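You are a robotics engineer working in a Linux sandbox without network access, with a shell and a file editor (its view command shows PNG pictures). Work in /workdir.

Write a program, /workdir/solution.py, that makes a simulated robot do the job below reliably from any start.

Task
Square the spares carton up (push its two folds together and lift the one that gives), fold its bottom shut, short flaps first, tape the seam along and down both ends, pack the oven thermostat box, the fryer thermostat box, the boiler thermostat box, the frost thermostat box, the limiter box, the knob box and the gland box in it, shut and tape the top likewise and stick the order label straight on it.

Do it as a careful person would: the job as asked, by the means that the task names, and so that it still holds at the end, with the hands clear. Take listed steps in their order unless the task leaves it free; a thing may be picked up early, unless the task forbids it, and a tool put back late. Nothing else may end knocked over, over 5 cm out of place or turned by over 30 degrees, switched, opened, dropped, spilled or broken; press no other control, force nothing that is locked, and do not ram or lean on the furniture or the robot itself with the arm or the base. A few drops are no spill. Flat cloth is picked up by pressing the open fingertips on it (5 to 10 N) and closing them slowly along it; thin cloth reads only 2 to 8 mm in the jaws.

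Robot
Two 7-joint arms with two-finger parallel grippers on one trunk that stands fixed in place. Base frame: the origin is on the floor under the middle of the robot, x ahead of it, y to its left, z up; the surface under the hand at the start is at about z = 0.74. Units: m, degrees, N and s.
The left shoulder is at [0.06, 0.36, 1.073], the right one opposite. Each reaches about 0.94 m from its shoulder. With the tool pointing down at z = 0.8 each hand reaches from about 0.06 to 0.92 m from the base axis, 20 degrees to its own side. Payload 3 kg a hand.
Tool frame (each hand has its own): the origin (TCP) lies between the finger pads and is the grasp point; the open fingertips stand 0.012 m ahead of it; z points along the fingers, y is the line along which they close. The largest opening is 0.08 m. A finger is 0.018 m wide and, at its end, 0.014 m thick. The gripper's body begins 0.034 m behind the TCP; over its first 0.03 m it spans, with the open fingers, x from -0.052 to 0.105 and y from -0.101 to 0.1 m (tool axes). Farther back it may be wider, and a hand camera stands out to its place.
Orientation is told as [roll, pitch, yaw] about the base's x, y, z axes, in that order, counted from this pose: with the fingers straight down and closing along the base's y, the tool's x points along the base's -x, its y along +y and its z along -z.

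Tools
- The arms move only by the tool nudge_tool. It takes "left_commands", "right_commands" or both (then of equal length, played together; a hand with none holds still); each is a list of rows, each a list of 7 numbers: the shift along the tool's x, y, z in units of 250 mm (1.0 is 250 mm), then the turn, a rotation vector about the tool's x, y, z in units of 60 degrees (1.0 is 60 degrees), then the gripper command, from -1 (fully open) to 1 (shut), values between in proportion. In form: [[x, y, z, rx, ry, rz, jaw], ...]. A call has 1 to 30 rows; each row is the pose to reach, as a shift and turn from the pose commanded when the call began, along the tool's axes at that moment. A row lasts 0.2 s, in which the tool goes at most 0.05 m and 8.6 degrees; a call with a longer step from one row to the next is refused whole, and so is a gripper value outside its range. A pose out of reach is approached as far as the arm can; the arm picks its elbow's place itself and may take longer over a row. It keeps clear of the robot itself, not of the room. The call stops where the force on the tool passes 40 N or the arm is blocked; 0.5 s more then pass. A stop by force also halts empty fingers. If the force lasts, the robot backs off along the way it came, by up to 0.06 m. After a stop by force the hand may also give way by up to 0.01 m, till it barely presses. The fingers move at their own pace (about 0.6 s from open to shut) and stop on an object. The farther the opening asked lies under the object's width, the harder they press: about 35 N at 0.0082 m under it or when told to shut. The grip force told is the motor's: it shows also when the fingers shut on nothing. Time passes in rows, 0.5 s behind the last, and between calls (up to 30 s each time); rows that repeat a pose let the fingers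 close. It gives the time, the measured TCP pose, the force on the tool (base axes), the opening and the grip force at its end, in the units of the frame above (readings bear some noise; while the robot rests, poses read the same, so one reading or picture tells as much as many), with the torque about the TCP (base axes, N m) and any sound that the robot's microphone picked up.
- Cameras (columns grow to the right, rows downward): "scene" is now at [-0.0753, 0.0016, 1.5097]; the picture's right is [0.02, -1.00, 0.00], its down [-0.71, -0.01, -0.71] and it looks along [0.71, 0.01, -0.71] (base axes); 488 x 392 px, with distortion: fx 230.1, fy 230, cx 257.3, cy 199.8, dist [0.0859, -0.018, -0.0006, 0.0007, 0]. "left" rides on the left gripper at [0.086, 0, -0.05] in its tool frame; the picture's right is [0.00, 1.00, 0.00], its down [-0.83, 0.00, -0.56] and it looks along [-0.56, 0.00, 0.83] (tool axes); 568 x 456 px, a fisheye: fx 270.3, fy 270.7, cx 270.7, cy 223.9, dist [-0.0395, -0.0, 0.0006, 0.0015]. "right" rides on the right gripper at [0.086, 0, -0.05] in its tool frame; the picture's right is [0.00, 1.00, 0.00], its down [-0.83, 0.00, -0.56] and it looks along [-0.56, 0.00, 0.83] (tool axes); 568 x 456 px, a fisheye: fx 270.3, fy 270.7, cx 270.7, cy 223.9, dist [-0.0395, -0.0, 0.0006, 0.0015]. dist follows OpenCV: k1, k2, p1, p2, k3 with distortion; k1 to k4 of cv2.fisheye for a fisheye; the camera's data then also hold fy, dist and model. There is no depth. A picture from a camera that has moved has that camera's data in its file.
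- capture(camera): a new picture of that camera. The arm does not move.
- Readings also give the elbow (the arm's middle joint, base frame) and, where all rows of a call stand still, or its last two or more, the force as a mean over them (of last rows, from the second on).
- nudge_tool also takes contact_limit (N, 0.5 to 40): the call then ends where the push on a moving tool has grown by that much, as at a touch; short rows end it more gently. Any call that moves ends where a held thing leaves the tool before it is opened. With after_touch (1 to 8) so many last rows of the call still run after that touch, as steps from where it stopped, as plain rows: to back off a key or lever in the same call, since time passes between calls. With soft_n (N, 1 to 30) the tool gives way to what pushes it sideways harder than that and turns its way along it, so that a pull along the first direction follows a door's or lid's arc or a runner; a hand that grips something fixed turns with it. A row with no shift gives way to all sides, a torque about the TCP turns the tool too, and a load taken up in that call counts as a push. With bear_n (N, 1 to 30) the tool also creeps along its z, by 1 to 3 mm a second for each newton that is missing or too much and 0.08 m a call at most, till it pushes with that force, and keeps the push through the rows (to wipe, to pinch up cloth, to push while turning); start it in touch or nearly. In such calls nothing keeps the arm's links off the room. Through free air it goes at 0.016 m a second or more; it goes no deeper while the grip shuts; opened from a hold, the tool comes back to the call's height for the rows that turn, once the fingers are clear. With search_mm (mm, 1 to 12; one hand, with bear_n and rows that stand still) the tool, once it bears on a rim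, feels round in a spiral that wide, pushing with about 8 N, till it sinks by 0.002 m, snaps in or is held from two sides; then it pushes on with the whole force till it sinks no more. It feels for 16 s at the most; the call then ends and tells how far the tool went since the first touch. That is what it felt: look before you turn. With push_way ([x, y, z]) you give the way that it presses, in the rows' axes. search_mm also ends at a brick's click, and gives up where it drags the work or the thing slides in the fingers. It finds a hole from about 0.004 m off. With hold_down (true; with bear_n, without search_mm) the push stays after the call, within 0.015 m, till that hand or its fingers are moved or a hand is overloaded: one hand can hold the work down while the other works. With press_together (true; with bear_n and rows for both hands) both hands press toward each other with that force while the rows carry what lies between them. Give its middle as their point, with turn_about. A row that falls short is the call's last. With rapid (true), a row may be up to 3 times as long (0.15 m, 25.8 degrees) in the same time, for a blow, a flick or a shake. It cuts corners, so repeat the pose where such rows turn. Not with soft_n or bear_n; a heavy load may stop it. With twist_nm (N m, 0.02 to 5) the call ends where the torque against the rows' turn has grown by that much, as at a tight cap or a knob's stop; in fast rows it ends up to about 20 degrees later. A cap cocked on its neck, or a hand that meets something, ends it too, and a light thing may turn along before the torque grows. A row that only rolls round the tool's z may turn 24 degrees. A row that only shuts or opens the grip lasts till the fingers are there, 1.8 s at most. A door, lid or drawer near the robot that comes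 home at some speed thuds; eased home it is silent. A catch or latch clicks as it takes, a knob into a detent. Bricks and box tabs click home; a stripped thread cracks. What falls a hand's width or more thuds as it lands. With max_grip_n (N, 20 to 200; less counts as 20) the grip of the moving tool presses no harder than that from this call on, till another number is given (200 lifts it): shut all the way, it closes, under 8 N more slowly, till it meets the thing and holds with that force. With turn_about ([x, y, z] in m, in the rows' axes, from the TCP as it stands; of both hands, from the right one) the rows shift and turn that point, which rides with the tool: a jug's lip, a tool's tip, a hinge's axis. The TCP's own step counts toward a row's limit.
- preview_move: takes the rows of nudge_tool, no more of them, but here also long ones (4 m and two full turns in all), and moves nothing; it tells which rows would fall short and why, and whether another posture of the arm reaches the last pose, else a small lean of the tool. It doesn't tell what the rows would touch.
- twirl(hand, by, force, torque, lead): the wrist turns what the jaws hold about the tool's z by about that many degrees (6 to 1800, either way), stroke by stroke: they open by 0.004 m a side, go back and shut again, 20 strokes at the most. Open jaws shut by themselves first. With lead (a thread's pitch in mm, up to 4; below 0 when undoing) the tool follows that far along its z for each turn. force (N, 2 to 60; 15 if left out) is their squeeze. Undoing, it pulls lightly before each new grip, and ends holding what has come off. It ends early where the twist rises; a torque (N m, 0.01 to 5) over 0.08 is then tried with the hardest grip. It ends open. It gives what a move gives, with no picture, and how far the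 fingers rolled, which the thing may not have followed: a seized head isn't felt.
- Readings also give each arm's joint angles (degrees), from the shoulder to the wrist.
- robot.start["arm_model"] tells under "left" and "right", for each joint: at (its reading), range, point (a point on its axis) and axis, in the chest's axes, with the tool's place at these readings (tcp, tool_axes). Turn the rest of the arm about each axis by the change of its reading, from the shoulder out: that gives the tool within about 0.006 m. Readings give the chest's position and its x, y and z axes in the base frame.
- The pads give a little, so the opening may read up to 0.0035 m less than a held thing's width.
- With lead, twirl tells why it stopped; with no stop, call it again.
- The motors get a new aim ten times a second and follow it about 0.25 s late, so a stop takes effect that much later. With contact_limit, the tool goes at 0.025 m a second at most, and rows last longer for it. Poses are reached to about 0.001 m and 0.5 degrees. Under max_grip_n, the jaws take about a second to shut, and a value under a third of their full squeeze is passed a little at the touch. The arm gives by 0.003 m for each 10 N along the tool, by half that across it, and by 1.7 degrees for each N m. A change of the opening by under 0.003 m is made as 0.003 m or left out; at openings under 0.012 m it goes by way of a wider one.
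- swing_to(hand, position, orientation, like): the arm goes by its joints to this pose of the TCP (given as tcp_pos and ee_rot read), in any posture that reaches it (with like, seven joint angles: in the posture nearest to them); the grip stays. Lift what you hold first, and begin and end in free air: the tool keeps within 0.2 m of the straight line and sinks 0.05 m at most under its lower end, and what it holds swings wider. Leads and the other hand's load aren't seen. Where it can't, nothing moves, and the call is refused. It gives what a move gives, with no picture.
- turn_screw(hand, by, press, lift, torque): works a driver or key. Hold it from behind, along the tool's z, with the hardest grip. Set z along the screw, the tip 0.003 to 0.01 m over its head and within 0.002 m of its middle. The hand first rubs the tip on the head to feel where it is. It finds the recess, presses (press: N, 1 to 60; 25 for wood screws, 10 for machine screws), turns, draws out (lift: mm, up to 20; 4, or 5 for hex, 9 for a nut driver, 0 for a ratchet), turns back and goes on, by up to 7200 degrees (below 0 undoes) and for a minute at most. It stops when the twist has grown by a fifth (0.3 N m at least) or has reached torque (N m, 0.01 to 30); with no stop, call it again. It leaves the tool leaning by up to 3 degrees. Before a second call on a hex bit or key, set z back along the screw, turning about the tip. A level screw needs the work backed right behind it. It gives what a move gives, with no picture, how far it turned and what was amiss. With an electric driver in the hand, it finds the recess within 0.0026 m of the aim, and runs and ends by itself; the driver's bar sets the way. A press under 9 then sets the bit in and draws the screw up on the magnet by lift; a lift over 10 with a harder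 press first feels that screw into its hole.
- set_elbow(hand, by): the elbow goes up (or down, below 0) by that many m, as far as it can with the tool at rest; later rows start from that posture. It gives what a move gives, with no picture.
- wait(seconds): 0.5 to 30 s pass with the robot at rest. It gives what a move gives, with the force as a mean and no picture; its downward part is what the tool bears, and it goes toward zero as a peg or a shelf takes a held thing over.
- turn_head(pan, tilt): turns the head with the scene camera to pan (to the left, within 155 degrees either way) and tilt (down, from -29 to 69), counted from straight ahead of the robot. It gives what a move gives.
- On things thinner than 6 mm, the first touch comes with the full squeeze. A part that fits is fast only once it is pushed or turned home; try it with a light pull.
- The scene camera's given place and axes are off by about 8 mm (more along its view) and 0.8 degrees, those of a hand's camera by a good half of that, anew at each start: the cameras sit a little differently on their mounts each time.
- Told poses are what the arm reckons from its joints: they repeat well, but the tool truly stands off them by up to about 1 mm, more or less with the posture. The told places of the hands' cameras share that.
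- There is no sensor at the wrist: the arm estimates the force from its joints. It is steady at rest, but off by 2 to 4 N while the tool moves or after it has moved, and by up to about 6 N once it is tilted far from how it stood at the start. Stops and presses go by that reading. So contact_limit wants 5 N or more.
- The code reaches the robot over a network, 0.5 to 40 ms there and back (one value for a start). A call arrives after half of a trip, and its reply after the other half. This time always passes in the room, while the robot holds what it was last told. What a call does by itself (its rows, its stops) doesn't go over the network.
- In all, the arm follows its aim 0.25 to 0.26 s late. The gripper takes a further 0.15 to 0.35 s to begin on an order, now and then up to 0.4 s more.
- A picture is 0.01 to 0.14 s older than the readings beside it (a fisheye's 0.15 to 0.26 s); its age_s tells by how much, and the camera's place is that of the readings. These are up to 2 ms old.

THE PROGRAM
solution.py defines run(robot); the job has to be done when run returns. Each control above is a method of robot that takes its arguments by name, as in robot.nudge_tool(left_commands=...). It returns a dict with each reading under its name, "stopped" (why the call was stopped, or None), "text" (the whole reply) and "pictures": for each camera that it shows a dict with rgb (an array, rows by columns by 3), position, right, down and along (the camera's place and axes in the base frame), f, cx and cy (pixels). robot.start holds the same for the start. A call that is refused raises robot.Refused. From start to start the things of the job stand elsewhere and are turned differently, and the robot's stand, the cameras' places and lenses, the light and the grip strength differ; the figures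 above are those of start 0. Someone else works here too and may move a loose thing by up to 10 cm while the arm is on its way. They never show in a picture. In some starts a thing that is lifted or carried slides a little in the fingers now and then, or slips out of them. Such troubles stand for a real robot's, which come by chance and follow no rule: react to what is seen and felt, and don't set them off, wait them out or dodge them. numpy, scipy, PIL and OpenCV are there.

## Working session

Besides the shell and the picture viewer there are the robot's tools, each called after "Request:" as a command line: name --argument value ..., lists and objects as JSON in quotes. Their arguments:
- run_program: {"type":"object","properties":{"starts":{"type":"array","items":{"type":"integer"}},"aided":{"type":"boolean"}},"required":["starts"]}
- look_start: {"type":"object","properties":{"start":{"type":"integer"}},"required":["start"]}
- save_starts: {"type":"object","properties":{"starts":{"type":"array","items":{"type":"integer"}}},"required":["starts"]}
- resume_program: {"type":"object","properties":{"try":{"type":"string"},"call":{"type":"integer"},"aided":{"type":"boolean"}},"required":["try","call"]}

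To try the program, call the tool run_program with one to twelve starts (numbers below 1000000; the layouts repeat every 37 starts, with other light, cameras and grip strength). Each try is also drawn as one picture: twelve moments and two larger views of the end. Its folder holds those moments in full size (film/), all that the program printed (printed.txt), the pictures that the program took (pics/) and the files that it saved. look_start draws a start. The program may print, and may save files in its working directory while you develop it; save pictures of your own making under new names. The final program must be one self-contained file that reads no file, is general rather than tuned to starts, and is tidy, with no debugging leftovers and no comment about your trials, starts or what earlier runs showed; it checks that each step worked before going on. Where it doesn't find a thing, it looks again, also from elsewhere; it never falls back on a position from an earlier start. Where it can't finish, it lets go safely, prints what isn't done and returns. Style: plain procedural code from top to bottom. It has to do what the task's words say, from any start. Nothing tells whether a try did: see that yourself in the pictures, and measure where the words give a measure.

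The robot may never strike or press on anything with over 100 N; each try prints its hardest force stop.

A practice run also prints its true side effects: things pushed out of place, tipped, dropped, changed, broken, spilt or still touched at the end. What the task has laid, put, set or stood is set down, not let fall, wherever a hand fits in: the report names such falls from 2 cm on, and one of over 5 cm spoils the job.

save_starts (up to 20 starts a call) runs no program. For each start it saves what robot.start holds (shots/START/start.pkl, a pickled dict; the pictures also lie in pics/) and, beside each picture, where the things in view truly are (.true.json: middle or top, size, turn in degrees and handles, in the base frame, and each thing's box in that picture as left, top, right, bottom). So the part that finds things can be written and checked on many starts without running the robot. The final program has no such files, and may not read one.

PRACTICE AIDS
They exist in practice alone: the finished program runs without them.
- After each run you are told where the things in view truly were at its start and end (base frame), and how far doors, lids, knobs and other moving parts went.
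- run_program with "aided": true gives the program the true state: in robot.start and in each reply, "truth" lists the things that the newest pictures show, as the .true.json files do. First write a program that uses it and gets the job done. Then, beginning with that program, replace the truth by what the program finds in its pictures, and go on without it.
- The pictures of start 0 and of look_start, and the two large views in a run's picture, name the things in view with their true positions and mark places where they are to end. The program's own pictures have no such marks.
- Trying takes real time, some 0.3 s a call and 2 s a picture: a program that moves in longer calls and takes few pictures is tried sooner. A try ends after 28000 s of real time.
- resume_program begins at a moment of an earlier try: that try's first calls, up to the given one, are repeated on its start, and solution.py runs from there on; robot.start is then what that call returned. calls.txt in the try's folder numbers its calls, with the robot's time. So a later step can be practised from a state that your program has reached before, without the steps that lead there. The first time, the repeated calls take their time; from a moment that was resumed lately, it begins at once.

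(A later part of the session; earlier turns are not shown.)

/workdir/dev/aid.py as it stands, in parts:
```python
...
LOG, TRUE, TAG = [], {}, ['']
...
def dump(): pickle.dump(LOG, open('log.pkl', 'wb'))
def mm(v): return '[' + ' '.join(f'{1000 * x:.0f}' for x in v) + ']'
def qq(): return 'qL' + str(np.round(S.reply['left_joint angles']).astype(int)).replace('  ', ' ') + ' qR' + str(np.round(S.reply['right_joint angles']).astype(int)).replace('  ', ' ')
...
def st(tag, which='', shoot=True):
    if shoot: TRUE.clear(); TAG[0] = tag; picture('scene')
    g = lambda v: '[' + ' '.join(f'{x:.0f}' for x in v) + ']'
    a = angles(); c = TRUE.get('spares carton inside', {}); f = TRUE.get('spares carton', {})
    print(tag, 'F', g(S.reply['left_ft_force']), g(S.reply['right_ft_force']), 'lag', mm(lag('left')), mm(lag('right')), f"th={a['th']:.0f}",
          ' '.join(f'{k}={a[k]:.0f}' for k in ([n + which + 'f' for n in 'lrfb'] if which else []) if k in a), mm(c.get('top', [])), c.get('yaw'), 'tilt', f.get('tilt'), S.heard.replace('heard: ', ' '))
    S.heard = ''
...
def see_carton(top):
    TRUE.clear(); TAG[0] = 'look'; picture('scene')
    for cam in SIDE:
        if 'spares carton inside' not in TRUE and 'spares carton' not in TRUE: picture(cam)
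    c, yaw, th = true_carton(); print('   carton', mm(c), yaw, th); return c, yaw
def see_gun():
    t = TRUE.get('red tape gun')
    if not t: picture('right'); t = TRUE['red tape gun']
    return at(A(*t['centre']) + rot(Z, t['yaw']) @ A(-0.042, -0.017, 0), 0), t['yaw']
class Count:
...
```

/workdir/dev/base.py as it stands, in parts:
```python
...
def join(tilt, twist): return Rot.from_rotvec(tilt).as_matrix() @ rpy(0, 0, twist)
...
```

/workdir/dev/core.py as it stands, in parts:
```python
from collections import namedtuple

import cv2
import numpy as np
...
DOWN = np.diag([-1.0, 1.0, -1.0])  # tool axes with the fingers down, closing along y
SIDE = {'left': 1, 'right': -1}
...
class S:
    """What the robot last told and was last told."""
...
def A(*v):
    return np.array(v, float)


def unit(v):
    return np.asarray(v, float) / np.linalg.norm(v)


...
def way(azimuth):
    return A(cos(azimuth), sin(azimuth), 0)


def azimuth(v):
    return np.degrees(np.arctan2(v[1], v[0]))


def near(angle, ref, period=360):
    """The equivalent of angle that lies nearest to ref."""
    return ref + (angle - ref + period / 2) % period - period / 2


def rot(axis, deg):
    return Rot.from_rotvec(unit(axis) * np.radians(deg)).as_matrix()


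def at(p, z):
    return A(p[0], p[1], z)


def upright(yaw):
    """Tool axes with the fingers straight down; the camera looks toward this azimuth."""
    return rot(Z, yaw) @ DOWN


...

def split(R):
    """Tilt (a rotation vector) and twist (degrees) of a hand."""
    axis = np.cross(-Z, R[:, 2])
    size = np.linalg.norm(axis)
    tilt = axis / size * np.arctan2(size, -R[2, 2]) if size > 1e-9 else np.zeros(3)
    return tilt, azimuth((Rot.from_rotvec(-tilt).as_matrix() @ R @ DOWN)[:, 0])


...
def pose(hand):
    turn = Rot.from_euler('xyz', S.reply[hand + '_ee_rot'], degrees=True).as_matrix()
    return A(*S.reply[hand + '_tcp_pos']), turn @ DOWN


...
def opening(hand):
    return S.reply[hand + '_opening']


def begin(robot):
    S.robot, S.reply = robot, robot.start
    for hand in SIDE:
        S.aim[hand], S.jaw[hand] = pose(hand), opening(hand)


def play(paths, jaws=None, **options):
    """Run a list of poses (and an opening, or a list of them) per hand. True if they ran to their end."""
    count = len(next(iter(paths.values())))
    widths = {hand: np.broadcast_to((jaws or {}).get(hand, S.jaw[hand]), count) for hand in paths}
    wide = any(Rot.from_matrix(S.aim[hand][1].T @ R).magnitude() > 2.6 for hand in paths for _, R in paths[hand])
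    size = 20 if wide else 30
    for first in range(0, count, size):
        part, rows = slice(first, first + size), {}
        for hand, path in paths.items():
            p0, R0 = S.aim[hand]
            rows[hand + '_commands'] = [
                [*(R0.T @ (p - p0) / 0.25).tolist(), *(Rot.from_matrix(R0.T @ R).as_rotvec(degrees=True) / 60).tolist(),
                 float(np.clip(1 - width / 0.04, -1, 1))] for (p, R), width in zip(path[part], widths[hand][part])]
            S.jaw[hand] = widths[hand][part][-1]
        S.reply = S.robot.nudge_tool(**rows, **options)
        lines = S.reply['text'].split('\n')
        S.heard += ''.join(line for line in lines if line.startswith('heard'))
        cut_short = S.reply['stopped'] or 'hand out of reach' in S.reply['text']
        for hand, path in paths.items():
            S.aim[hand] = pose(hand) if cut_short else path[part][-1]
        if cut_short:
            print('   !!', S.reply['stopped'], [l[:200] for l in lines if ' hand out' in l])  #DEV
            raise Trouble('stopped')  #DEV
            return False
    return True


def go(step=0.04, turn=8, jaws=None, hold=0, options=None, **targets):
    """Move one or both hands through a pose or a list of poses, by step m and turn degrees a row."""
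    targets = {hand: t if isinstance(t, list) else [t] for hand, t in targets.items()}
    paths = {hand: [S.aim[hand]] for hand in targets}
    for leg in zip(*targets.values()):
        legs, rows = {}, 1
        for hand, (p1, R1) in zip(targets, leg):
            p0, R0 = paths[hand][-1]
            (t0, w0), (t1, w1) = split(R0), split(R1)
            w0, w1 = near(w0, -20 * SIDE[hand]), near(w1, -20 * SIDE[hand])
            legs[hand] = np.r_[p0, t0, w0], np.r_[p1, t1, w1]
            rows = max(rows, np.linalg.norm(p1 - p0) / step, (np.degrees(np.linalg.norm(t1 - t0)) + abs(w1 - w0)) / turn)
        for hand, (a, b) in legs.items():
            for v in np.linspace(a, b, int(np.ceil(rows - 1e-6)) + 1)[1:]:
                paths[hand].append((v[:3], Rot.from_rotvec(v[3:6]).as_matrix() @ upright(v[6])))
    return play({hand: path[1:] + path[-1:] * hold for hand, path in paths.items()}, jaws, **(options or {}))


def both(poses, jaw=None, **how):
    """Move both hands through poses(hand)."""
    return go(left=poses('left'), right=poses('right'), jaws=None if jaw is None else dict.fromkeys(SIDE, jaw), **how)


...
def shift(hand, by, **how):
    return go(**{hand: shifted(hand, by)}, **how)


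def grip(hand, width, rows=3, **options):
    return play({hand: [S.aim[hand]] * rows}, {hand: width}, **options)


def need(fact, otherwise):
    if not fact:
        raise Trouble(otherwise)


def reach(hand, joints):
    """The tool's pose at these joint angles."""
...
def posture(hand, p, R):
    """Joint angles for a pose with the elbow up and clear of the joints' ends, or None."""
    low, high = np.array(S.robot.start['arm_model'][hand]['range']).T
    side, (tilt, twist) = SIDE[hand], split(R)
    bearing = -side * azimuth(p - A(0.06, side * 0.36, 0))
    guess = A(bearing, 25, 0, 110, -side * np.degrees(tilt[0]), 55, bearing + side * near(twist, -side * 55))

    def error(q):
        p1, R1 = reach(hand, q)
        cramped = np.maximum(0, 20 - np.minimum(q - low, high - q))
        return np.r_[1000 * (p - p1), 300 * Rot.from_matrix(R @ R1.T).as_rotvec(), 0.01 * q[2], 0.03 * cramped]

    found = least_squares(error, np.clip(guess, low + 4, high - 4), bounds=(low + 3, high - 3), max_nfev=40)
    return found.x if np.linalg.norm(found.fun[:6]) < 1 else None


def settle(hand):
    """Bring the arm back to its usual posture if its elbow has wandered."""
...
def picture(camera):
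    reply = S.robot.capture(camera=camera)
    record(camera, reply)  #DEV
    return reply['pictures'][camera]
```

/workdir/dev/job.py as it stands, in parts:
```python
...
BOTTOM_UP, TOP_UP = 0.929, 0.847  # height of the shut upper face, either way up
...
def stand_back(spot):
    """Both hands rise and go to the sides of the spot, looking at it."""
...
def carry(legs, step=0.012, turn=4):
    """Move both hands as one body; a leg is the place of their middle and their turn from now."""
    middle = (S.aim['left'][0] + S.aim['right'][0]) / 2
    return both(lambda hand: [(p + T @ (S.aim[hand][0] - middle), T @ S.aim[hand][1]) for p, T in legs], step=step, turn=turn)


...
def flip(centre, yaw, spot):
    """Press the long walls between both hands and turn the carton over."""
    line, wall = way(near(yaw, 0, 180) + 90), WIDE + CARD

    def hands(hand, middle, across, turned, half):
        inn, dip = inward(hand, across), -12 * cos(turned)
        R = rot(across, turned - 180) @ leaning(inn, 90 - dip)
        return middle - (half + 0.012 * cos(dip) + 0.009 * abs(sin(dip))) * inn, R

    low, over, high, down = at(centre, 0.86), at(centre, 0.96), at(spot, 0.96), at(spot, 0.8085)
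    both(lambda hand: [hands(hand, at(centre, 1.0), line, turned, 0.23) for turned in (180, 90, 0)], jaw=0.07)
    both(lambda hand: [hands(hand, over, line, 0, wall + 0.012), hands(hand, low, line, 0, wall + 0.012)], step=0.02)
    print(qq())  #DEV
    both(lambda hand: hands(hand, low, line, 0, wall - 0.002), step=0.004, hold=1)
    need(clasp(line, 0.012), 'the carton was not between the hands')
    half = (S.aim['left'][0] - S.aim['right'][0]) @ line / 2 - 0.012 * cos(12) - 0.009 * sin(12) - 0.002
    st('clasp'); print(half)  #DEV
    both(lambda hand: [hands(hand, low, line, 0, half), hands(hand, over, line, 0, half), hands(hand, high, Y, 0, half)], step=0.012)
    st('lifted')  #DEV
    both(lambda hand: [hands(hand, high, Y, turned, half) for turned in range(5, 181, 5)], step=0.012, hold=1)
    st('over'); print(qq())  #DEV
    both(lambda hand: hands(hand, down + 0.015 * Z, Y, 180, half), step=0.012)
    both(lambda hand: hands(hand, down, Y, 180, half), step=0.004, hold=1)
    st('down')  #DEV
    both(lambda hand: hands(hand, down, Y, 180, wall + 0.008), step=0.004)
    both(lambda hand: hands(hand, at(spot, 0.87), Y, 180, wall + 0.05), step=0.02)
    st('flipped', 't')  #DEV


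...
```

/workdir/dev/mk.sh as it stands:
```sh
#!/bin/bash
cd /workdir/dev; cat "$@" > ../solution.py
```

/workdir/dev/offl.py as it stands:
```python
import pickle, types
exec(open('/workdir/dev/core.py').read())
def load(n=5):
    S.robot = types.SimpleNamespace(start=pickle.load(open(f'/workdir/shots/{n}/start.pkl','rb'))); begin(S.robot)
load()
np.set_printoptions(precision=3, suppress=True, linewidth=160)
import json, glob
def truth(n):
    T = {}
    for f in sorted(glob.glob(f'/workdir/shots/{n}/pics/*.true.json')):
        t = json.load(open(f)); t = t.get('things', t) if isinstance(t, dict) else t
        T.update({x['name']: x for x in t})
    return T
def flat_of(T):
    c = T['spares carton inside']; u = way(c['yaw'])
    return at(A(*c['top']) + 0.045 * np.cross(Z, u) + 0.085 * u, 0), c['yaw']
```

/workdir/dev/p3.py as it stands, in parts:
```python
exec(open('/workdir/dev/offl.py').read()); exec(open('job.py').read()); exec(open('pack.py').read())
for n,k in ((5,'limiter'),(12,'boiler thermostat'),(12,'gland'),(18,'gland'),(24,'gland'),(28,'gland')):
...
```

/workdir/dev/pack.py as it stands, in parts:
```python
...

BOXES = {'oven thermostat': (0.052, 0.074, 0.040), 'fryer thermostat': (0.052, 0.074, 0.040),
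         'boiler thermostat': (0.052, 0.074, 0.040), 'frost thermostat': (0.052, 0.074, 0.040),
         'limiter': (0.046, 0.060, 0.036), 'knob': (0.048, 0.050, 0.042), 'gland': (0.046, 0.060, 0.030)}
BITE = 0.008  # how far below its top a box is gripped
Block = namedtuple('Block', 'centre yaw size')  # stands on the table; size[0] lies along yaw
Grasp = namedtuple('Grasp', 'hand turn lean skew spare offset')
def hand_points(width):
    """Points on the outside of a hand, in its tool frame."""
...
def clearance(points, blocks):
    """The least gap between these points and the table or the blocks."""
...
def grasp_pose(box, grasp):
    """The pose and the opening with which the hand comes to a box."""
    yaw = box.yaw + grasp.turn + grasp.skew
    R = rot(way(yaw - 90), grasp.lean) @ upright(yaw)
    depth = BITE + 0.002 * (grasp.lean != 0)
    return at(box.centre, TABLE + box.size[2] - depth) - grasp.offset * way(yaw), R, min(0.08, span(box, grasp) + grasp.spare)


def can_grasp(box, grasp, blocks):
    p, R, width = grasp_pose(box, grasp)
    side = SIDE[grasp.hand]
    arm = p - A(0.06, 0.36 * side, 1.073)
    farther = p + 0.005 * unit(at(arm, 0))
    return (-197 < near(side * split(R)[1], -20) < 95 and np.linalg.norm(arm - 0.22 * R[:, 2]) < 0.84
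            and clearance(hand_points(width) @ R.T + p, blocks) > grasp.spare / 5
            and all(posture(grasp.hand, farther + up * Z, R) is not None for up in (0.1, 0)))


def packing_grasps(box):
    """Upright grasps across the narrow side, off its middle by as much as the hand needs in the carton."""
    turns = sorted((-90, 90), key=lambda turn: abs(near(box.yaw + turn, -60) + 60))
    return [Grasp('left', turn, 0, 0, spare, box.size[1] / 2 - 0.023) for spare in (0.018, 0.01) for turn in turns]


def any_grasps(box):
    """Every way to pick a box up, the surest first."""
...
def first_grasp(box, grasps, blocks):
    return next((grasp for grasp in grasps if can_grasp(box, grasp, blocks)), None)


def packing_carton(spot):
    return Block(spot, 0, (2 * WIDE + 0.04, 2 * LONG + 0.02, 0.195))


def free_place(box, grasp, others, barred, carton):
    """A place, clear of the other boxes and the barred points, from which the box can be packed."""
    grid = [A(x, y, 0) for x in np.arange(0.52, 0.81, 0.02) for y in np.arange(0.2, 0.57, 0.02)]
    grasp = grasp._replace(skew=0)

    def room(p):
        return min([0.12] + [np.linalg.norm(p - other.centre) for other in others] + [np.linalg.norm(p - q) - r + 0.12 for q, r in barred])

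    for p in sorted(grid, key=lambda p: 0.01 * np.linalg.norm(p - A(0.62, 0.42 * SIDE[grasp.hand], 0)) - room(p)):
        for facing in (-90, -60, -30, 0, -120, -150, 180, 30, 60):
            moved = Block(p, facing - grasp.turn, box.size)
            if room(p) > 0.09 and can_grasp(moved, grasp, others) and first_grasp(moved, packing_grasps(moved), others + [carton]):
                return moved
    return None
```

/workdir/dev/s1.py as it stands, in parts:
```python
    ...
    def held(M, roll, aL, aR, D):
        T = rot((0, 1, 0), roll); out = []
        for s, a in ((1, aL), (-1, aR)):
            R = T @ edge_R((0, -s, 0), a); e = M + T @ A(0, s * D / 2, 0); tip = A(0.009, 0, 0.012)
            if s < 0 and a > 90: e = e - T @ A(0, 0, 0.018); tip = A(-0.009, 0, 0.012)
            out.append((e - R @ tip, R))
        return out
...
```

```bash
cd /workdir/dev; python3 - <<'E'
s=open('pack.py').read()
a=s.index('def free_place')
s=s[:a]+'''def plan_move(box, others, obstacles, barred, spot):
    """A grasp and a free place from which the box can be packed, or None. Barred are discs to stay out of."""
    grid = [A(x, y, 0) for x in np.arange(0.52, 0.81, 0.02) for y in np.arange(0.2, 0.57, 0.02)]

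    def room(p):
        return min([0.12] + [np.linalg.norm(p - other.centre) for other in others] + [np.linalg.norm(p - q) - r + 0.12 for q, r in barred])

    places = sorted((p for p in grid if room(p) > 0.09), key=lambda p: 0.01 * np.linalg.norm(p - A(0.62, 0.42, 0)) - room(p))
    for grasp in islice((g for g in any_grasps(box) if can_grasp(box, g, others + obstacles)), 6):
        for p, facing in product(places, (-90, -60, -30, 0, -120, -150, 180, 30, 60)):
            moved = Block(p, facing - grasp.turn, box.size)
            if can_grasp(moved, grasp._replace(skew=0), others + obstacles) and first_grasp(moved, packing_grasps(moved), others + [packing_carton(spot)]):
                return grasp, moved
    return None
'''
open('pack.py','w').write(s)
s=open('core.py').read().replace("from collections import namedtuple\n","from collections import namedtuple\nfrom itertools import islice, product\n"); open('core.py','w').write(s)
E
cat > p2.py <<'E'
exec(open('/workdir/dev/offl.py').read()); exec(open('job.py').read()); exec(open('pack.py').read())
import time,sys
for n in range(int(sys.argv[1]),37,2):
    load(n); T = truth(n); t0=time.time()
    B={k:Block(at(T[k+' box']['centre'],0),T[k+' box']['yaw'],BOXES[k]) for k in BOXES}
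    m,yaw=flat_of(T); gun=T.get('red tape gun'); spot=A(0.63,np.clip(m[1]-0.03,-0.08,0.08),0); C=packing_carton(spot)
    barred=[(spot,0.265),(m-0.205*way(yaw),0.09)]
    out=[]
    def mv(k,obs,bar):
        r=plan_move(B[k],[b for j,b in B.items() if j!=k],obs,bar,spot)
        out.append(k[:3]+(str(tuple(r[0])[:5]) if r else 'FAIL'))
        if r: B[k]=r[1]
    for k in sorted(BOXES,key=lambda k:np.linalg.norm(B[k].centre-spot)):
        if any(np.linalg.norm(B[k].centre-q)<r for q,r in barred) or not first_grasp(B[k],packing_grasps(B[k]),[C]):
            mv(k,[Block(m,yaw,(0.41,0.275,0.016))],barred)
    out.append('|')
    for k in BOXES:
        if not first_grasp(B[k],packing_grasps(B[k]),[b for j,b in B.items() if j!=k]+[C]): mv(k,[C],barred[:1])
        del B[k]
    print(n,' '.join(out).replace(', ',','),'%.1fs'%(time.time()-t0),flush=True)
E
(python3 p2.py 0 > /tmp/a0 2>&1 & python3 p2.py 1 > /tmp/a1 2>&1; wait; cat /tmp/a0 /tmp/a1 | sort -n | sed "s/'left',//g; s/,0.018//g" | grep -E "FAIL|right|\| [a-z]|0.008|Error")
```

```text
5 boi(-90,15,0) fry(-90,0,0) knoFAIL lim(-90,28,24) | kno(0,-15,0) 2.6s
9 fro(-90,0,0,0.008) gla(0,-15,0,0.008) fry(-90,15,0) | 2.4s
12 boi('right',180,-45,0) fry(-90,28,12) gla(-90,-45,0) | 2.8s
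16 fryFAIL | fryFAIL 4.1s
24 glaFAIL kno(0,28,0) fry(-90,0,0) | glaFAIL 4.0s
```

```bash
cd /workdir/dev; cat > p3.py <<'E'
exec(open('/workdir/dev/offl.py').read()); exec(open('job.py').read()); exec(open('pack.py').read())
for n,k in ((16,'fryer thermostat'),(24,'gland')):
    load(n); T = truth(n)
    B={k:Block(at(T[k+' box']['centre'],0),T[k+' box']['yaw'],BOXES[k]) for k in BOXES}
    m,yaw=flat_of(T); spot=A(0.63,np.clip(m[1]-0.03,-0.08,0.08),0); C=Block(m,yaw,(0.41,0.275,0.016))
    b=B[k]; O=[x for j,x in B.items() if j!=k]; d=b.centre-A(0.06,0.36,0)
    print(n,k,b.centre,b.yaw,'r %.3f az %.0f'%(np.linalg.norm(d),azimuth(d)),'spot',spot[1],m,yaw,[(o.centre[:2]) for o in O])
    res=[]
    for g in any_grasps(b):
        p,R,w=grasp_pose(b,g)
        if R[:,2]@d<0.05 or g.spare<0.01: continue
        ok=[posture(g.hand,p+u*Z,R) is not None for u in (0,0.1)]
        pts=hand_points(w)@R.T+p
        if ok[0]: res.append(f"{g.hand[0]}{tuple(g)[1:4]} tw{near(split(R)[1],-55):.0f} {'' if ok[1] else 'nohover '}t{1000*clearance(pts,[]):.0f} b{1000*clearance(pts,O):.0f} c{1000*clearance(pts,[C]):.0f}".replace(', ',','))
    print('   ',' | '.join(res))
E
python3 p3.py
```

```text
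16 fryer thermostat [ 0.85  -0.021  0.   ] -145.0 r 0.877 az -26 spot -0.009442630969381166 [0.629 0.021 0.   ] -107.0 [array([0.497, 0.242]), array([0.717, 0.344]), array([0.603, 0.315]), array([0.526, 0.4  ]), array([0.842, 0.37 ]), array([0.685, 0.45 ])]
    l(90,45,0) tw-55 t-14 b-14 c-14 | l(90,33,12) tw-43 t10 b10 c-6 | l(90,56,0) tw-55 t-34 b-34 c-34 | l(-90,-45,12) tw-223 t15 b15 c15 | l(-90,-45,-12) tw113 t15 b15 c15 | l(90,45,12) tw-43 t-14 b-14 c-14 | l(90,45,-12) tw-67 t-14 b-14 c-14 | l(-90,-56,12) tw-223 t13 b13 c13 | l(-90,-56,-12) tw113 t13 b13 c13 | l(90,56,12) tw-43 t-34 b-34 c-34 | l(90,56,-12) tw-67 t-34 b-34 c-34 | l(90,33,24) tw-31 t10 b10 c-6 | l(-90,-45,24) tw-211 t15 b15 c14 | l(90,45,24) tw-31 t-14 b-14 c-14 | l(-90,-56,24) tw-211 t13 b13 c13 | l(90,56,24) tw-31 t-34 b-34 c-34 | r(0,-28,0) tw-145 t15 b15 c15 | r(180,28,0) tw35 t15 b15 c4 | r(180,33,0) tw35 t10 b10 c-1 | r(0,-45,0) tw-145 t15 b15 c15 | r(180,45,0) tw35 t-14 b-14 c-14 | r(-90,-56,24) tw-211 t13 b13 c13 | r(90,56,24) tw-31 t-34 b-34 c-34 | r(0,-56,0) tw-145 t13 b13 c13 | r(180,56,0) tw35 t-34 b-34 c-34
24 gland [0.897 0.112 0.   ] 140.0 r 0.873 az -17 spot 0.05500000000000001 [0.685 0.085 0.   ] -90.0 [array([0.585, 0.365]), array([0.682, 0.349]), array([0.779, 0.338]), array([0.594, 0.491]), array([0.807, 0.532]), array([0.889, 0.196])]
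    l(180,33,0) tw-40 t-0 b-3 c-16 | l(0,-45,0) tw-220 t5 b-6 c5 | l(180,45,0) tw-40 t-24 b-24 c-24 | l(180,56,0) tw-40 t-44 b-44 c-44 | l(0,-28,12) tw-208 t5 b-2 c5 | l(180,28,12) tw-28 t5 b-2 c-6 | l(180,33,12) tw-28 t-0 b-5 c-16 | l(0,-45,12) tw-208 t5 b-14 c4 | l(180,45,12) tw-28 t-24 b-24 c-24 | l(180,45,-12) tw-52 t-24 b-24 c-24 | l(90,-45,-24) tw-154 t5 b3 c3 | l(0,-56,12) tw-208 t3 b-18 c3 | l(180,56,12) tw-28 t-44 b-44 c-44 | l(180,56,-12) tw-52 t-44 b-44 c-44 | l(-90,56,-24) tw26 t-44 b-44 c-44 | l(90,-56,-24) tw-154 t3 b3 c3 | l(0,-28,24) tw-196 t5 b-2 c5 | l(180,28,24) tw-16 t5 b-2 c-6 | l(180,33,24) tw-16 t-0 b-5 c-16 | l(0,-45,24) tw-196 t5 b-14 c2 | l(180,45,24) tw-16 t-24 b-24 c-24 | l(0,-56,24) tw-196 t3 b-15 c3 | l(180,56,24) tw-16 t-44 b-44 c-44
```

```bash
cd /workdir/dev; python3 - <<'E'
s=open('core.py').read()
s=s.replace('''            (t0, w0), (t1, w1) = split(R0), split(R1)
            w0, w1 = near(w0, -20 * SIDE[hand]), near(w1, -20 * SIDE[hand])
''','''            (t0, w0), (t1, w1) = split(hand, R0), split(hand, R1)
''')
s=s.replace('''def split(R):
    """Tilt (a rotation vector) and twist (degrees) of a hand."""''','''def split(hand, R):
    """Tilt (a rotation vector) and twist (degrees, within the wrist's range) of a hand."""''')
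s=s.replace('''    return tilt, azimuth((Rot.from_rotvec(-tilt).as_matrix() @ R @ DOWN)[:, 0])''','''    twist = azimuth((Rot.from_rotvec(-tilt).as_matrix() @ R @ DOWN)[:, 0])
    return tilt, near(twist, -SIDE[hand] * (55 if R[2, 2] < -0.52 else 20))''')
s=s.replace("SIDE[hand], split(R)","SIDE[hand], split(hand, R)").replace("bearing + side * near(twist, -side * 55))","bearing + side * twist)")
open('core.py','w').write(s)
s=open('pack.py').read()
a=s.index('def can_grasp'); b=s.index('def packing_grasps')
s=s[:a]+'''def can_grasp(box, grasp, blocks):
    p, R, width = grasp_pose(box, grasp)
    side = SIDE[grasp.hand]
    arm = p - A(0.06, 0.36 * side, 1.073)
    if not -228 < side * split(grasp.hand, R)[1] < 95 or np.linalg.norm(arm - 0.22 * R[:, 2]) > 0.84:
        return False
    points = np.vstack([hand_points(width) - back * Z for back in (0, 0.03, 0.06, HOVER)]) @ R.T + p
    farther = p + 0.005 * unit(at(arm, 0))
    return clearance(points, blocks) > grasp.spare / 5 and all(posture(grasp.hand, farther + up * Z, R) is not None for up in (0, 0.1))


'''+s[b:]
s=s.replace("BITE = 0.008  # how far below its top a box is gripped\n","BITE, HOVER, ABOVE = 0.008, 0.09, 1.0  # depth of a grip; distance of the last look; height for carrying\n")
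s+='''

def over(hand, p, R, width=None):
    """Rise, cross over to above p, and turn the hand on the way."""
    here, turned = S.aim[hand]
    shoulder = A(0.06, 0.36 * SIDE[hand], 0)

    def drawn_in(q):
        arm = at(q, 0) - shoulder
        return at(shoulder + arm * min(1, 0.74 / np.linalg.norm(arm)), ABOVE)

    legs = [(at(here, max(here[2], 0.88)), turned), (drawn_in(here), turned), (drawn_in(p), R)]
    done = go(**{hand: legs}, jaws={hand: width} if width else None)
    settle(hand)
    return done


def holds(hand, width):
    return width - 0.006 < opening(hand) < width + 0.016


def pick(boxes, name, grasp):
    """Come up to a box, look once more and take it. False if it has been moved or is not in the jaws."""
    hand, box = grasp.hand, boxes[name]
    p, R, width = grasp_pose(box, grasp)
    over(hand, p - HOVER * R[:, 2], R, width)
    go(**{hand: (p - HOVER * R[:, 2], R)}, step=0.03, hold=1)
    seen = boxes[name] = see_box(name, box, hand)
    if np.linalg.norm(seen.centre - box.centre) > 0.015 or abs(near(seen.yaw - box.yaw, 0)) > 12 or seen.size != box.size:
        return False
    p, R, width = grasp_pose(seen, grasp)
    if go(**{hand: [(p - 0.035 * R[:, 2], R), (p, R)]}, step=0.012, hold=1):
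        grip(hand, 0, 2, max_grip_n=20)
        st('gripped'); print(opening(hand), S.reply[hand + '_finger_force'], qq())  #DEV
        width = box.size[0 if grasp.turn % 180 else 1]
        if holds(hand, width) and shift(hand, 0.06 * Z, step=0.015) and holds(hand, width):
            return True
    grip(hand, 0.08)
    return False


def move_box(boxes, name, grasp, place):
    """Put a box down in another place on the table."""
    if not pick(boxes, name, grasp):
        return
    hand, (p, R, width) = grasp.hand, grasp_pose(place, grasp._replace(skew=0))
    if over(hand, p, R) and go(**{hand: (p + 0.025 * Z, R)}, step=0.03):
        go(**{hand: (p, R)}, step=0.006, hold=1)
        boxes[name] = place
    st('placed')  #DEV
    grip(hand, width)
    shift(hand, 0.06 * Z, step=0.015)


def stow(box, centre, yaw, row, end, floor):
    """Set the held box down in one row of the carton, and slide it to that row's end if one is given."""
    along = way(near(yaw, 90, 180))
    across = row * np.cross(along, Z)
    R = upright(azimuth(across))

    def inside(s, z, tilt=0):
        return at(centre + 0.028 * across + end * s * along, z), rot(np.cross(Z, along), end * tilt) @ R

    low = floor + box.size[2] - BITE
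    over('left', *inside(0, ABOVE))
    go(left=[inside(0, ABOVE), inside(0, 0.88), inside(0.017, low + 0.035)], step=0.02)
    go(left=inside(0.017, low), step=0.006, hold=1)
    st('set'); print(opening('left'), qq())  #DEV
    grip('left', box.size[0] + 0.012)
    if end:
        go(left=inside(0.014, low + 0.032), step=0.012)
        go(left=inside(-0.032, low + 0.034, 17), step=0.012, turn=4, jaws={'left': 0})
        go(left=[inside(-0.032, low + 0.002, 17), inside(0, 0.779)], step=0.006, turn=4)
        st('pushed')  #DEV
        play({'left': [inside(0, 0.779)] * 8}, {'left': np.linspace(0.014, 0.08, 8)})
        go(left=inside(0.066 - 0.054 + 0.052 - box.size[0], 0.779), step=0.004, hold=1)
        st('pushed')  #DEV
        go(left=inside(0, 0.785), jaws={'left': 0.06})
    go(left=inside(0, ABOVE), step=0.03)


def clear_away(boxes, obstacles, barred, spot):
    """Move the boxes that stand in the way or out of an upright hand's reach."""
    for _ in range(3):
        for name in sorted(boxes, key=lambda name: np.linalg.norm(boxes[name].centre - spot)):
            box = boxes[name]
            if any(np.linalg.norm(box.centre - q) < r - 0.02 for q, r in barred) or not first_grasp(box, packing_grasps(box), [packing_carton(spot)]):
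                plan = plan_move(box, [boxes[other] for other in boxes if other != name], obstacles, barred, spot)
                print('   move', name, plan)  #DEV
                if plan:
                    move_box(boxes, name, *plan)


def pack(boxes, spot):
    """The thermostats go into the corners, the limiter and the knob between them, the gland on the limiter."""
    slots = [(1, -1, 0.748), (1, 1, 0.748), (-1, -1, 0.748), (-1, 1, 0.748), (1, 0, 0.744), (-1, 0, 0.744), (1, 0, 0.780)]
    for name, slot in zip(BOXES, slots):
        for _ in range(6):
            box, others = boxes[name], [boxes[other] for other in boxes if other != name]
            grasp = first_grasp(box, packing_grasps(box), others + [packing_carton(spot)])
            if not grasp:
                plan = plan_move(box, others, [packing_carton(spot)], [(spot, 0.265)], spot)
                need(plan, f'the {name} box cannot be reached')
                move_box(boxes, name, *plan)
            elif pick(boxes, name, grasp):
                stow(boxes.pop(name), *see_carton(TOP_UP), *slot)
                print('   packed', name, S.robot.n); show_boxes()  #DEV
                break
        need(name not in boxes, f'the {name} box could not be picked up')
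'''
open('pack.py','w').write(s)
s=open('aid.py').read()
s+='''def true_box(name):
    t = TRUE[name + ' box']
    if t['tilt'] > 3: print('   TILTED', name, t)
    return Block(at(t['centre'], 0), t['yaw'], BOXES[name])
def see_box(name, box, hand):
    TRUE.clear(); TAG[0] = 'box ' + name; picture(hand)
    if name + ' box' not in TRUE: print('   not in hand picture'); picture('scene')
    b = true_box(name); b = b._replace(yaw=near(b.yaw, box.yaw, 180))
    if np.linalg.norm(b.centre - box.centre) > 0.003: print('   MOVED', name, mm(b.centre - box.centre), round(b.yaw - box.yaw))
    return b
def show_boxes():
    TRUE.clear(); TAG[0] = 'inside'; picture('left')
    print('  ', ' '.join(f"{k[:3]}{mm(t['centre'])}{near(t['yaw'], 90, 180):.0f}/{t['tilt']}" for k, t in TRUE.items() if k.endswith(' box') and np.linalg.norm(at(t['centre'], 0) - SPOT) < 0.14))
'''
open('aid.py','w').write(s)
s=open('job.py').read()
s=s.replace('''at(spot, 0.8085)''','''at(spot, 0.811)''')
open('job.py','w').write(s)
E
cat > m2.py <<'E'

SPOT = A(0.63, -0.08, 0)
def run(robot):
    robot = Count(robot, 156); begin(robot)
    try:
        picture('scene'); picture('left'); picture('right'); boxes = {k: true_box(k) for k in BOXES}
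        pack(boxes, SPOT); stand_back(SPOT); print(robot.n)
    except Trouble as e: print('TROUBLE', e, qq()); st('end', 't')
    finally: dump()
E
./mk.sh core.py aid.py job.py pack.py m2.py
sed -i 's/    for k in sorted(BOXES,key=lambda k:np.linalg.norm(B\[k\].centre-spot)):/    for k in sorted(BOXES,key=lambda k:np.linalg.norm(B[k].centre-spot))*2:/' p2.py
(python3 p2.py 0 > /tmp/a0 2>&1 & python3 p2.py 1 > /tmp/a1 2>&1; wait; cat /tmp/a0 /tmp/a1 | sort -n | sed "s/'left',//g; s/,0.018//g" | grep -E "FAIL|right|\| [a-z]|0.008|Error")
```

```text
5 boi(-90,15,0) fry(-90,0,0) knoFAIL limFAIL knoFAIL limFAIL | limFAIL kno(0,-15,0) 5.0s
9 fro(-90,0,0,0.008) gla(0,-15,0,0.008) fry(-90,15,0) fry(-90,0,0) | 2.6s
12 boi('right',180,-45,0) fry(90,-28,0) gla(-90,-45,0) | 2.5s
24 glaFAIL kno(0,28,0) fry(-90,0,0) gla(0,-45,0) | 2.4s
```

Request:
resume_program --try "063_start26" --call 156 --aided true

```text
start 26: the program ran to its end; ended at 319 s after 16 calls; force stops 0; side effects: sp oven was dropped, not set down; oven thermostat box was let fall 10 cm into its place; picture: runs/064_start26/film.png
truly, at the start (base frame, m): spares carton middle [0.629, 0.005, 0.742], turned -80.0 degrees; oven thermostat box middle [0.565, 0.229, 0.76], turned -55.0 degrees; spares carton inside top [0.585, -0.002, 0.828], turned -80.0 degrees; fryer thermostat box middle [0.832, 0.061, 0.76], turned 147.0 degrees; boiler thermostat box middle [0.853, 0.206, 0.76], turned -46.0 degrees; frost thermostat box middle [0.574, 0.402, 0.76], turned 68.0 degrees; limiter box middle [0.675, 0.233, 0.758], turned -30.0 degrees; knob box middle [0.706, 0.436, 0.761], turned -23.0 degrees; gland box middle [0.71, 0.328, 0.755], turned 57.0 degrees; order label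 middle [0.775, -0.558, 0.815], turned -85.0 degrees; spares carton back bottom flap middle [0.565, -0.178, 0.752], turned to 0.0 degrees (shut 90.0, open 0.0); spares carton back wall middle [0.658, -0.162, 0.752], turned to 178.0 degrees (shut 90.0, open 0.0); spares carton back top flap middle [0.75, -0.146, 0.752], turned to 0.0 degrees (shut 90.0, open 0.0); red tape gun middle [0.656, -0.393, 0.769], turned 3.0 degrees; spares carton front bottom flap middle [0.536, -0.011, 0.742], turned to 0.0 degrees (shut 90.0, open 0.0); spares carton left bottom flap middle [0.534, 0.025, 0.749], turned to 0.0 degrees (shut 90.0, open 0.0)
truly, at the end (base frame, m): spares carton middle [0.715, -0.08, 0.792], turned -92.0 degrees; oven thermostat box middle [0.573, 0.279, 0.76], turned -39.0 degrees; fryer thermostat box middle [0.832, 0.061, 0.76], turned 147.0 degrees; boiler thermostat box middle [0.853, 0.206, 0.76], turned -46.0 degrees; frost thermostat box middle [0.574, 0.402, 0.76], turned 68.0 degrees; limiter box middle [0.675, 0.233, 0.758], turned -30.0 degrees; knob box middle [0.706, 0.436, 0.761], turned -23.0 degrees; gland box middle [0.71, 0.328, 0.755], turned 57.0 degrees; order label middle [0.775, -0.558, 0.815], turned -85.0 degrees; spares carton left top flap middle [0.633, 0.042, 0.882], turned to 0.0 degrees (shut 90.0, open 0.0); red tape gun middle [0.653, -0.388, 0.769], turned 6.0 degrees; spares carton right top flap middle [0.624, -0.202, 0.882], turned to -0.0 degrees (shut 90.0, open 0.0); spares carton left wall middle [0.633, 0.042, 0.792], turned to 88.1 degrees (shut 90.0, open 0.0); spares carton right wall middle [0.624, -0.202, 0.792], turned to 88.1 degrees (shut 90.0, open 0.0); label feeder middle [0.801, -0.555, 0.777], turned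 -85.0 degrees; spares carton back top flap middle [0.535, -0.079, 0.886], turned to -8.6 degrees (shut 90.0, open 0.0)
truly, parts that move: spares carton back bottom flap turns from 90 (shut) to 0 (open) degrees: 0 at the start, 0 to 90.3 on the way, 90.2 at the end; spares carton back wall turns from 90 (shut) to 0 (open) degrees: 178 at the start, 91.8 to 178 on the way, 91.9 at the end; spares carton back top flap turns from 90 (shut) to 0 (open) degrees: 0 at the start, -8.6 to 0 on the way, -8.6 at the end; spares carton front bottom flap turns from 90 (shut) to 0 (open) degrees: 0 at the start, 0 to 90.2 on the way, 90.2 at the end; spares carton left bottom flap turns from 90 (shut) to 0 (open) degrees: 0 at the start, 0 to 90 on the way, 89.9 at the end; spares carton front top flap turns from 90 (shut) to 0 (open) degrees: 0.9 at the start, -24.9 to 0.9 on the way, -8.8 at the end; spares carton right bottom flap turns from 90 (shut) to 0 (open) degrees: 90 at the start, 89.9 to 90 on the way, 89.9 at the end; spares carton right wall turns from 90 (shut) to 0 (open) degrees: 88.1 at the start, 88.1 to 88.1 on the way, 88.1 at the end
   settle left [ -24.    2.   38.  127.   -2.   51. -130.] [  13.    2.   -0.  127.   -0.   51. -132.]
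gripped F [2 0 0] [-1 -1 -1] lag [0 0 -0] [-0 -0 0] th=88  [] None tilt 90 
0.051 19.3 qL[  0  30  12 129 -16  22 -120] qR[-42 31 20 104 57 92 45]
   carton [628 -80 0] -92.0 88.1
   !! stopped in row 5 (left hand): the held thing left the tool; the commanded pose is now the measured one []
TROUBLE stopped qL[ -7  6  20 129  -3  46 -130] qR[-42 31 20 104 57 92 45]
end F [0 1 1] [-1 -1 -1] lag [0 0 0] [-0 -0 0] th=88 ltf=0 rtf=-0 btf=-9 [] None tilt 90
```

```bash
cd /workdir/dev; python3 - <<'E'
s=open('core.py').read()
a=s.index("        cut_short = S.reply['stopped']"); b=s.index('def go(')
s=s[:a]+'''        halt = S.reply['stopped'] or ('a pose is out of reach' if 'hand out of reach' in S.reply['text'] else None)
        for hand, path in paths.items():
            S.aim[hand] = pose(hand) if halt else path[part][-1]
        need(not halt, halt)


'''+s[b:]
s=s.replace('''per hand. True if they ran to their end."""''','''per hand."""''')
s=s.replace("    return play({hand: path[1:]","    play({hand: path[1:]").replace("    return go(","    go(").replace("    return play(","    play(")
open('core.py','w').write(s)
s=open('job.py').read()
s=s.replace("    return both(lambda hand: [(p + T @","    both(lambda hand: [(p + T @")
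open('job.py','w').write(s)
s=open('pack.py').read()
s=s.replace('''    done = go(**{hand: legs}, jaws={hand: width} if width else None)
    settle(hand)
    return done
''','''    go(**{hand: legs}, jaws={hand: width} if width else None)
    settle(hand)
''')
a=s.index('def pick('); b=s.index('def stow')
s=s[:a]+'''def pick(boxes, name, grasp):
    """Come up to a box, look once more and take it."""
    hand, box = grasp.hand, boxes[name]
    p, R, width = grasp_pose(box, grasp)
    over(hand, p - HOVER * R[:, 2], R, width)
    go(**{hand: (p - HOVER * R[:, 2], R)}, step=0.03, hold=1)
    seen = boxes[name] = see_box(name, box, hand)
    need(np.linalg.norm(seen.centre - box.centre) < 0.015 and abs(near(seen.yaw - box.yaw, 0)) < 12 and seen.size == box.size,
         f'the {name} box is not where it was')
    p, R, width = grasp_pose(seen, grasp)
    go(**{hand: [(p - 0.035 * R[:, 2], R), (p, R)]}, step=0.012, hold=1)
    grip(hand, 0, 2, max_grip_n=20)
    print('   gripped', name, opening(hand), S.reply[hand + '_finger_force'], qq(), S.reply['clock'])  #DEV
    need(holds(hand, box.size[0 if grasp.turn % 180 else 1]), f'the {name} box is not in the jaws')
    shift(hand, 0.06 * Z, step=0.015)


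def move_box(boxes, name, grasp, place):
    """Put a box down in another place on the table."""
    pick(boxes, name, grasp)
    hand, (p, R, width) = grasp.hand, grasp_pose(place, grasp._replace(skew=0))
    over(hand, p, R)
    go(**{hand: (p + 0.025 * Z, R)}, step=0.03)
    go(**{hand: (p, R)}, step=0.006, hold=1)
    st('placed')  #DEV
    grip(hand, width)
    shift(hand, 0.06 * Z, step=0.015)
    boxes[name] = place


'''+s[b:]
a=s.index('def pack(')
s=s[:a]+'''def pack(boxes, spot):
    """The thermostats go into the corners, the limiter and the knob between them, the gland on the limiter."""
    slots = [(1, -1, 0.748), (1, 1, 0.748), (-1, -1, 0.748), (-1, 1, 0.748), (1, 0, 0.744), (-1, 0, 0.744), (1, 0, 0.780)]
    for name, slot in zip(BOXES, slots):
        for _ in range(6):
            box, others = boxes[name], [boxes[other] for other in boxes if other != name]
            grasp = first_grasp(box, packing_grasps(box), others + [packing_carton(spot)])
            try:
                if grasp:
                    pick(boxes, name, grasp)
                    stow(box, *see_carton(TOP_UP), *slot)
                    del boxes[name]
                    print('   packed', name, S.robot.n); show_boxes()  #DEV
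                    break
                plan = plan_move(box, others, [packing_carton(spot)], [(spot, 0.265)], spot)
                need(plan, f'the {name} box cannot be reached')
                print('   move', name, plan[0])  #DEV
                move_box(boxes, name, *plan)
            except Trouble as trouble:
                print(trouble, S.reply['clock'], mm(pose('left')[0]))
                need(opening('left') < 0.02 or S.jaw['left'] > 0, 'still held')
                grip('left', 0.08)
                boxes[name] = see_box(name, box, 'left')
        need(name not in boxes, f'the {name} box could not be picked up')
'''
s=s.replace("    over('left', *inside(0, ABOVE))\n","    over('left', *inside(0, ABOVE))\n    held()  #DEV\n")
open('pack.py','w').write(s)
s=open('aid.py').read()
s+='''def held(hand='left'):
    TRUE.clear(); TAG[0] = 'held'; picture(hand); p, R = pose(hand)
    for k, t in TRUE.items():
        if k.endswith(' box') and t['centre'][2] > 0.85: print('   held', k, mm(R.T @ (t['centre'] - p)), t['tilt'])
'''
open('aid.py','w').write(s)
E
./mk.sh core.py aid.py job.py pack.py m2.py
```

```text
(no output)
```

Request:
resume_program --try "063_start26" --call 156 --aided true

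```text
start 26: the program ran to its end; ended at 358 s after 42 calls; force stops 0; side effects: none; picture: runs/065_start26/film.png
truly, at the start (base frame, m): spares carton middle [0.629, 0.005, 0.742], turned -80.0 degrees; oven thermostat box middle [0.565, 0.229, 0.76], turned -55.0 degrees; spares carton inside top [0.585, -0.002, 0.828], turned -80.0 degrees; fryer thermostat box middle [0.832, 0.061, 0.76], turned 147.0 degrees; boiler thermostat box middle [0.853, 0.206, 0.76], turned -46.0 degrees; frost thermostat box middle [0.574, 0.402, 0.76], turned 68.0 degrees; limiter box middle [0.675, 0.233, 0.758], turned -30.0 degrees; knob box middle [0.706, 0.436, 0.761], turned -23.0 degrees; gland box middle [0.71, 0.328, 0.755], turned 57.0 degrees; order label middle [0.775, -0.558, 0.815], turned -85.0 degrees; spares carton back bottom flap middle [0.565, -0.178, 0.752], turned to 0.0 degrees (shut 90.0, open 0.0); spares carton back wall middle [0.658, -0.162, 0.752], turned to 178.0 degrees (shut 90.0, open 0.0); spares carton back top flap middle [0.75, -0.146, 0.752], turned to 0.0 degrees (shut 90.0, open 0.0); red tape gun middle [0.656, -0.393, 0.769], turned 3.0 degrees; spares carton front bottom flap middle [0.536, -0.011, 0.742], turned to 0.0 degrees (shut 90.0, open 0.0); spares carton left bottom flap middle [0.534, 0.025, 0.749], turned to 0.0 degrees (shut 90.0, open 0.0)
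truly, at the end (base frame, m): spares carton middle [0.716, -0.102, 0.792], turned -94.0 degrees; oven thermostat box middle [0.668, -0.17, 0.767], turned 95.0 degrees; spares carton inside top [0.63, -0.096, 0.748], turned -94.0 degrees; fryer thermostat box middle [0.832, 0.061, 0.76], turned 147.0 degrees; boiler thermostat box middle [0.853, 0.206, 0.76], turned -46.0 degrees; frost thermostat box middle [0.574, 0.402, 0.76], turned 68.0 degrees; limiter box middle [0.675, 0.233, 0.758], turned -30.0 degrees; knob box middle [0.706, 0.436, 0.761], turned -23.0 degrees; gland box middle [0.71, 0.328, 0.755], turned 57.0 degrees; order label middle [0.775, -0.558, 0.815], turned -85.0 degrees; spares carton front top flap middle [0.723, -0.103, 0.886], turned to -8.8 degrees (shut 90.0, open 0.0); spares carton left top flap middle [0.638, 0.023, 0.882], turned to -0.1 degrees (shut 90.0, open 0.0); spares carton back top flap middle [0.536, -0.095, 0.886], turned to -8.9 degrees (shut 90.0, open 0.0); spares carton right top flap middle [0.621, -0.221, 0.882], turned to -0.9 degrees (shut 90.0, open 0.0); spares carton left wall middle [0.638, 0.023, 0.792], turned to 88.1 degrees (shut 90.0, open 0.0); spares carton back wall middle [0.543, -0.095, 0.792], turned to 91.9 degrees (shut 90.0, open 0.0)
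truly, parts that move: spares carton back bottom flap turns from 90 (shut) to 0 (open) degrees: 0 at the start, 0 to 90.1 on the way, 90.1 at the end; spares carton back wall turns from 90 (shut) to 0 (open) degrees: 178 at the start, 91.9 to 178 on the way, 91.9 at the end; spares carton back top flap turns from 90 (shut) to 0 (open) degrees: 0 at the start, -8.9 to 0 on the way, -8.9 at the end; spares carton front bottom flap turns from 90 (shut) to 0 (open) degrees: 0 at the start, 0 to 90.1 on the way, 90.1 at the end; spares carton left bottom flap turns from 90 (shut) to 0 (open) degrees: 0 at the start, 0 to 89.9 on the way, 89.8 at the end; spares carton left top flap turns from 90 (shut) to 0 (open) degrees: 0 at the start, -0.1 to 0 on the way, -0.1 at the end; spares carton right top flap turns from 90 (shut) to 0 (open) degrees: -0 at the start, -0.9 to -0 on the way, -0.9 at the end; spares carton left wall turns from 90 (shut) to 0 (open) degrees: 88.1 at the start, 88.1 to 88.1 on the way, 88.1 at the end
   settle left [ -24.    3.   38.  127.   -2.   51. -130.] [  13.    2.   -0.  127.   -0.   51. -132.]
   gripped oven thermostat 0.051 19.5 qL[  0  30  11 129 -16  22 -121] qR[-42 31 20 104 57 92 45] 315.3
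   carton [628 -80 0] -92.0 88.1
   held oven thermostat box [-13 0 12] 0
set F [0 2 0] [0 -1 -1] lag [0 0 0] [-0 0 0] th=88  [629 -78 748] -92.0 tilt 90 
0.051 qL[32 59 8 70 -8 51 40] qR[-42 31 20 104 57 92 45]
pushed F [-0 1 0] [0 -1 -1] lag [1 0 -1] [-0 0 0] th=88  [628 -86 748] -93.0 tilt 90 
pushed F [1 2 3] [-0 -1 -1] lag [0 -0 -1] [-0 0 0] th=88  [629 -101 748] -94.0 tilt 90 
   packed oven thermostat 184
   ove[668 -170 767]95/0
the fryer thermostat box cannot be reached 340.9 [656 -80 1000]
the fryer thermostat box cannot be reached 344.1 [656 -80 1000]
the fryer thermostat box cannot be reached 346.9 [656 -80 1000]
the fryer thermostat box cannot be reached 349.6 [656 -80 1000]
the fryer thermostat box cannot be reached 352.4 [656 -80 1000]
the fryer thermostat box cannot be reached 355.1 [656 -80 1000]
TROUBLE the fryer thermostat box could not be picked up qL[30 40 9 71 -6 70 38] qR[-42 31 20 104 57 92 45]
end F [1 -1 0] [0 -1 -1] lag [0 -0 0] [-0 0 0] th=88 ltf=-0 rtf=-1 ftf=-9 btf=-9 [630 -96 748] -94.0 tilt 90
```

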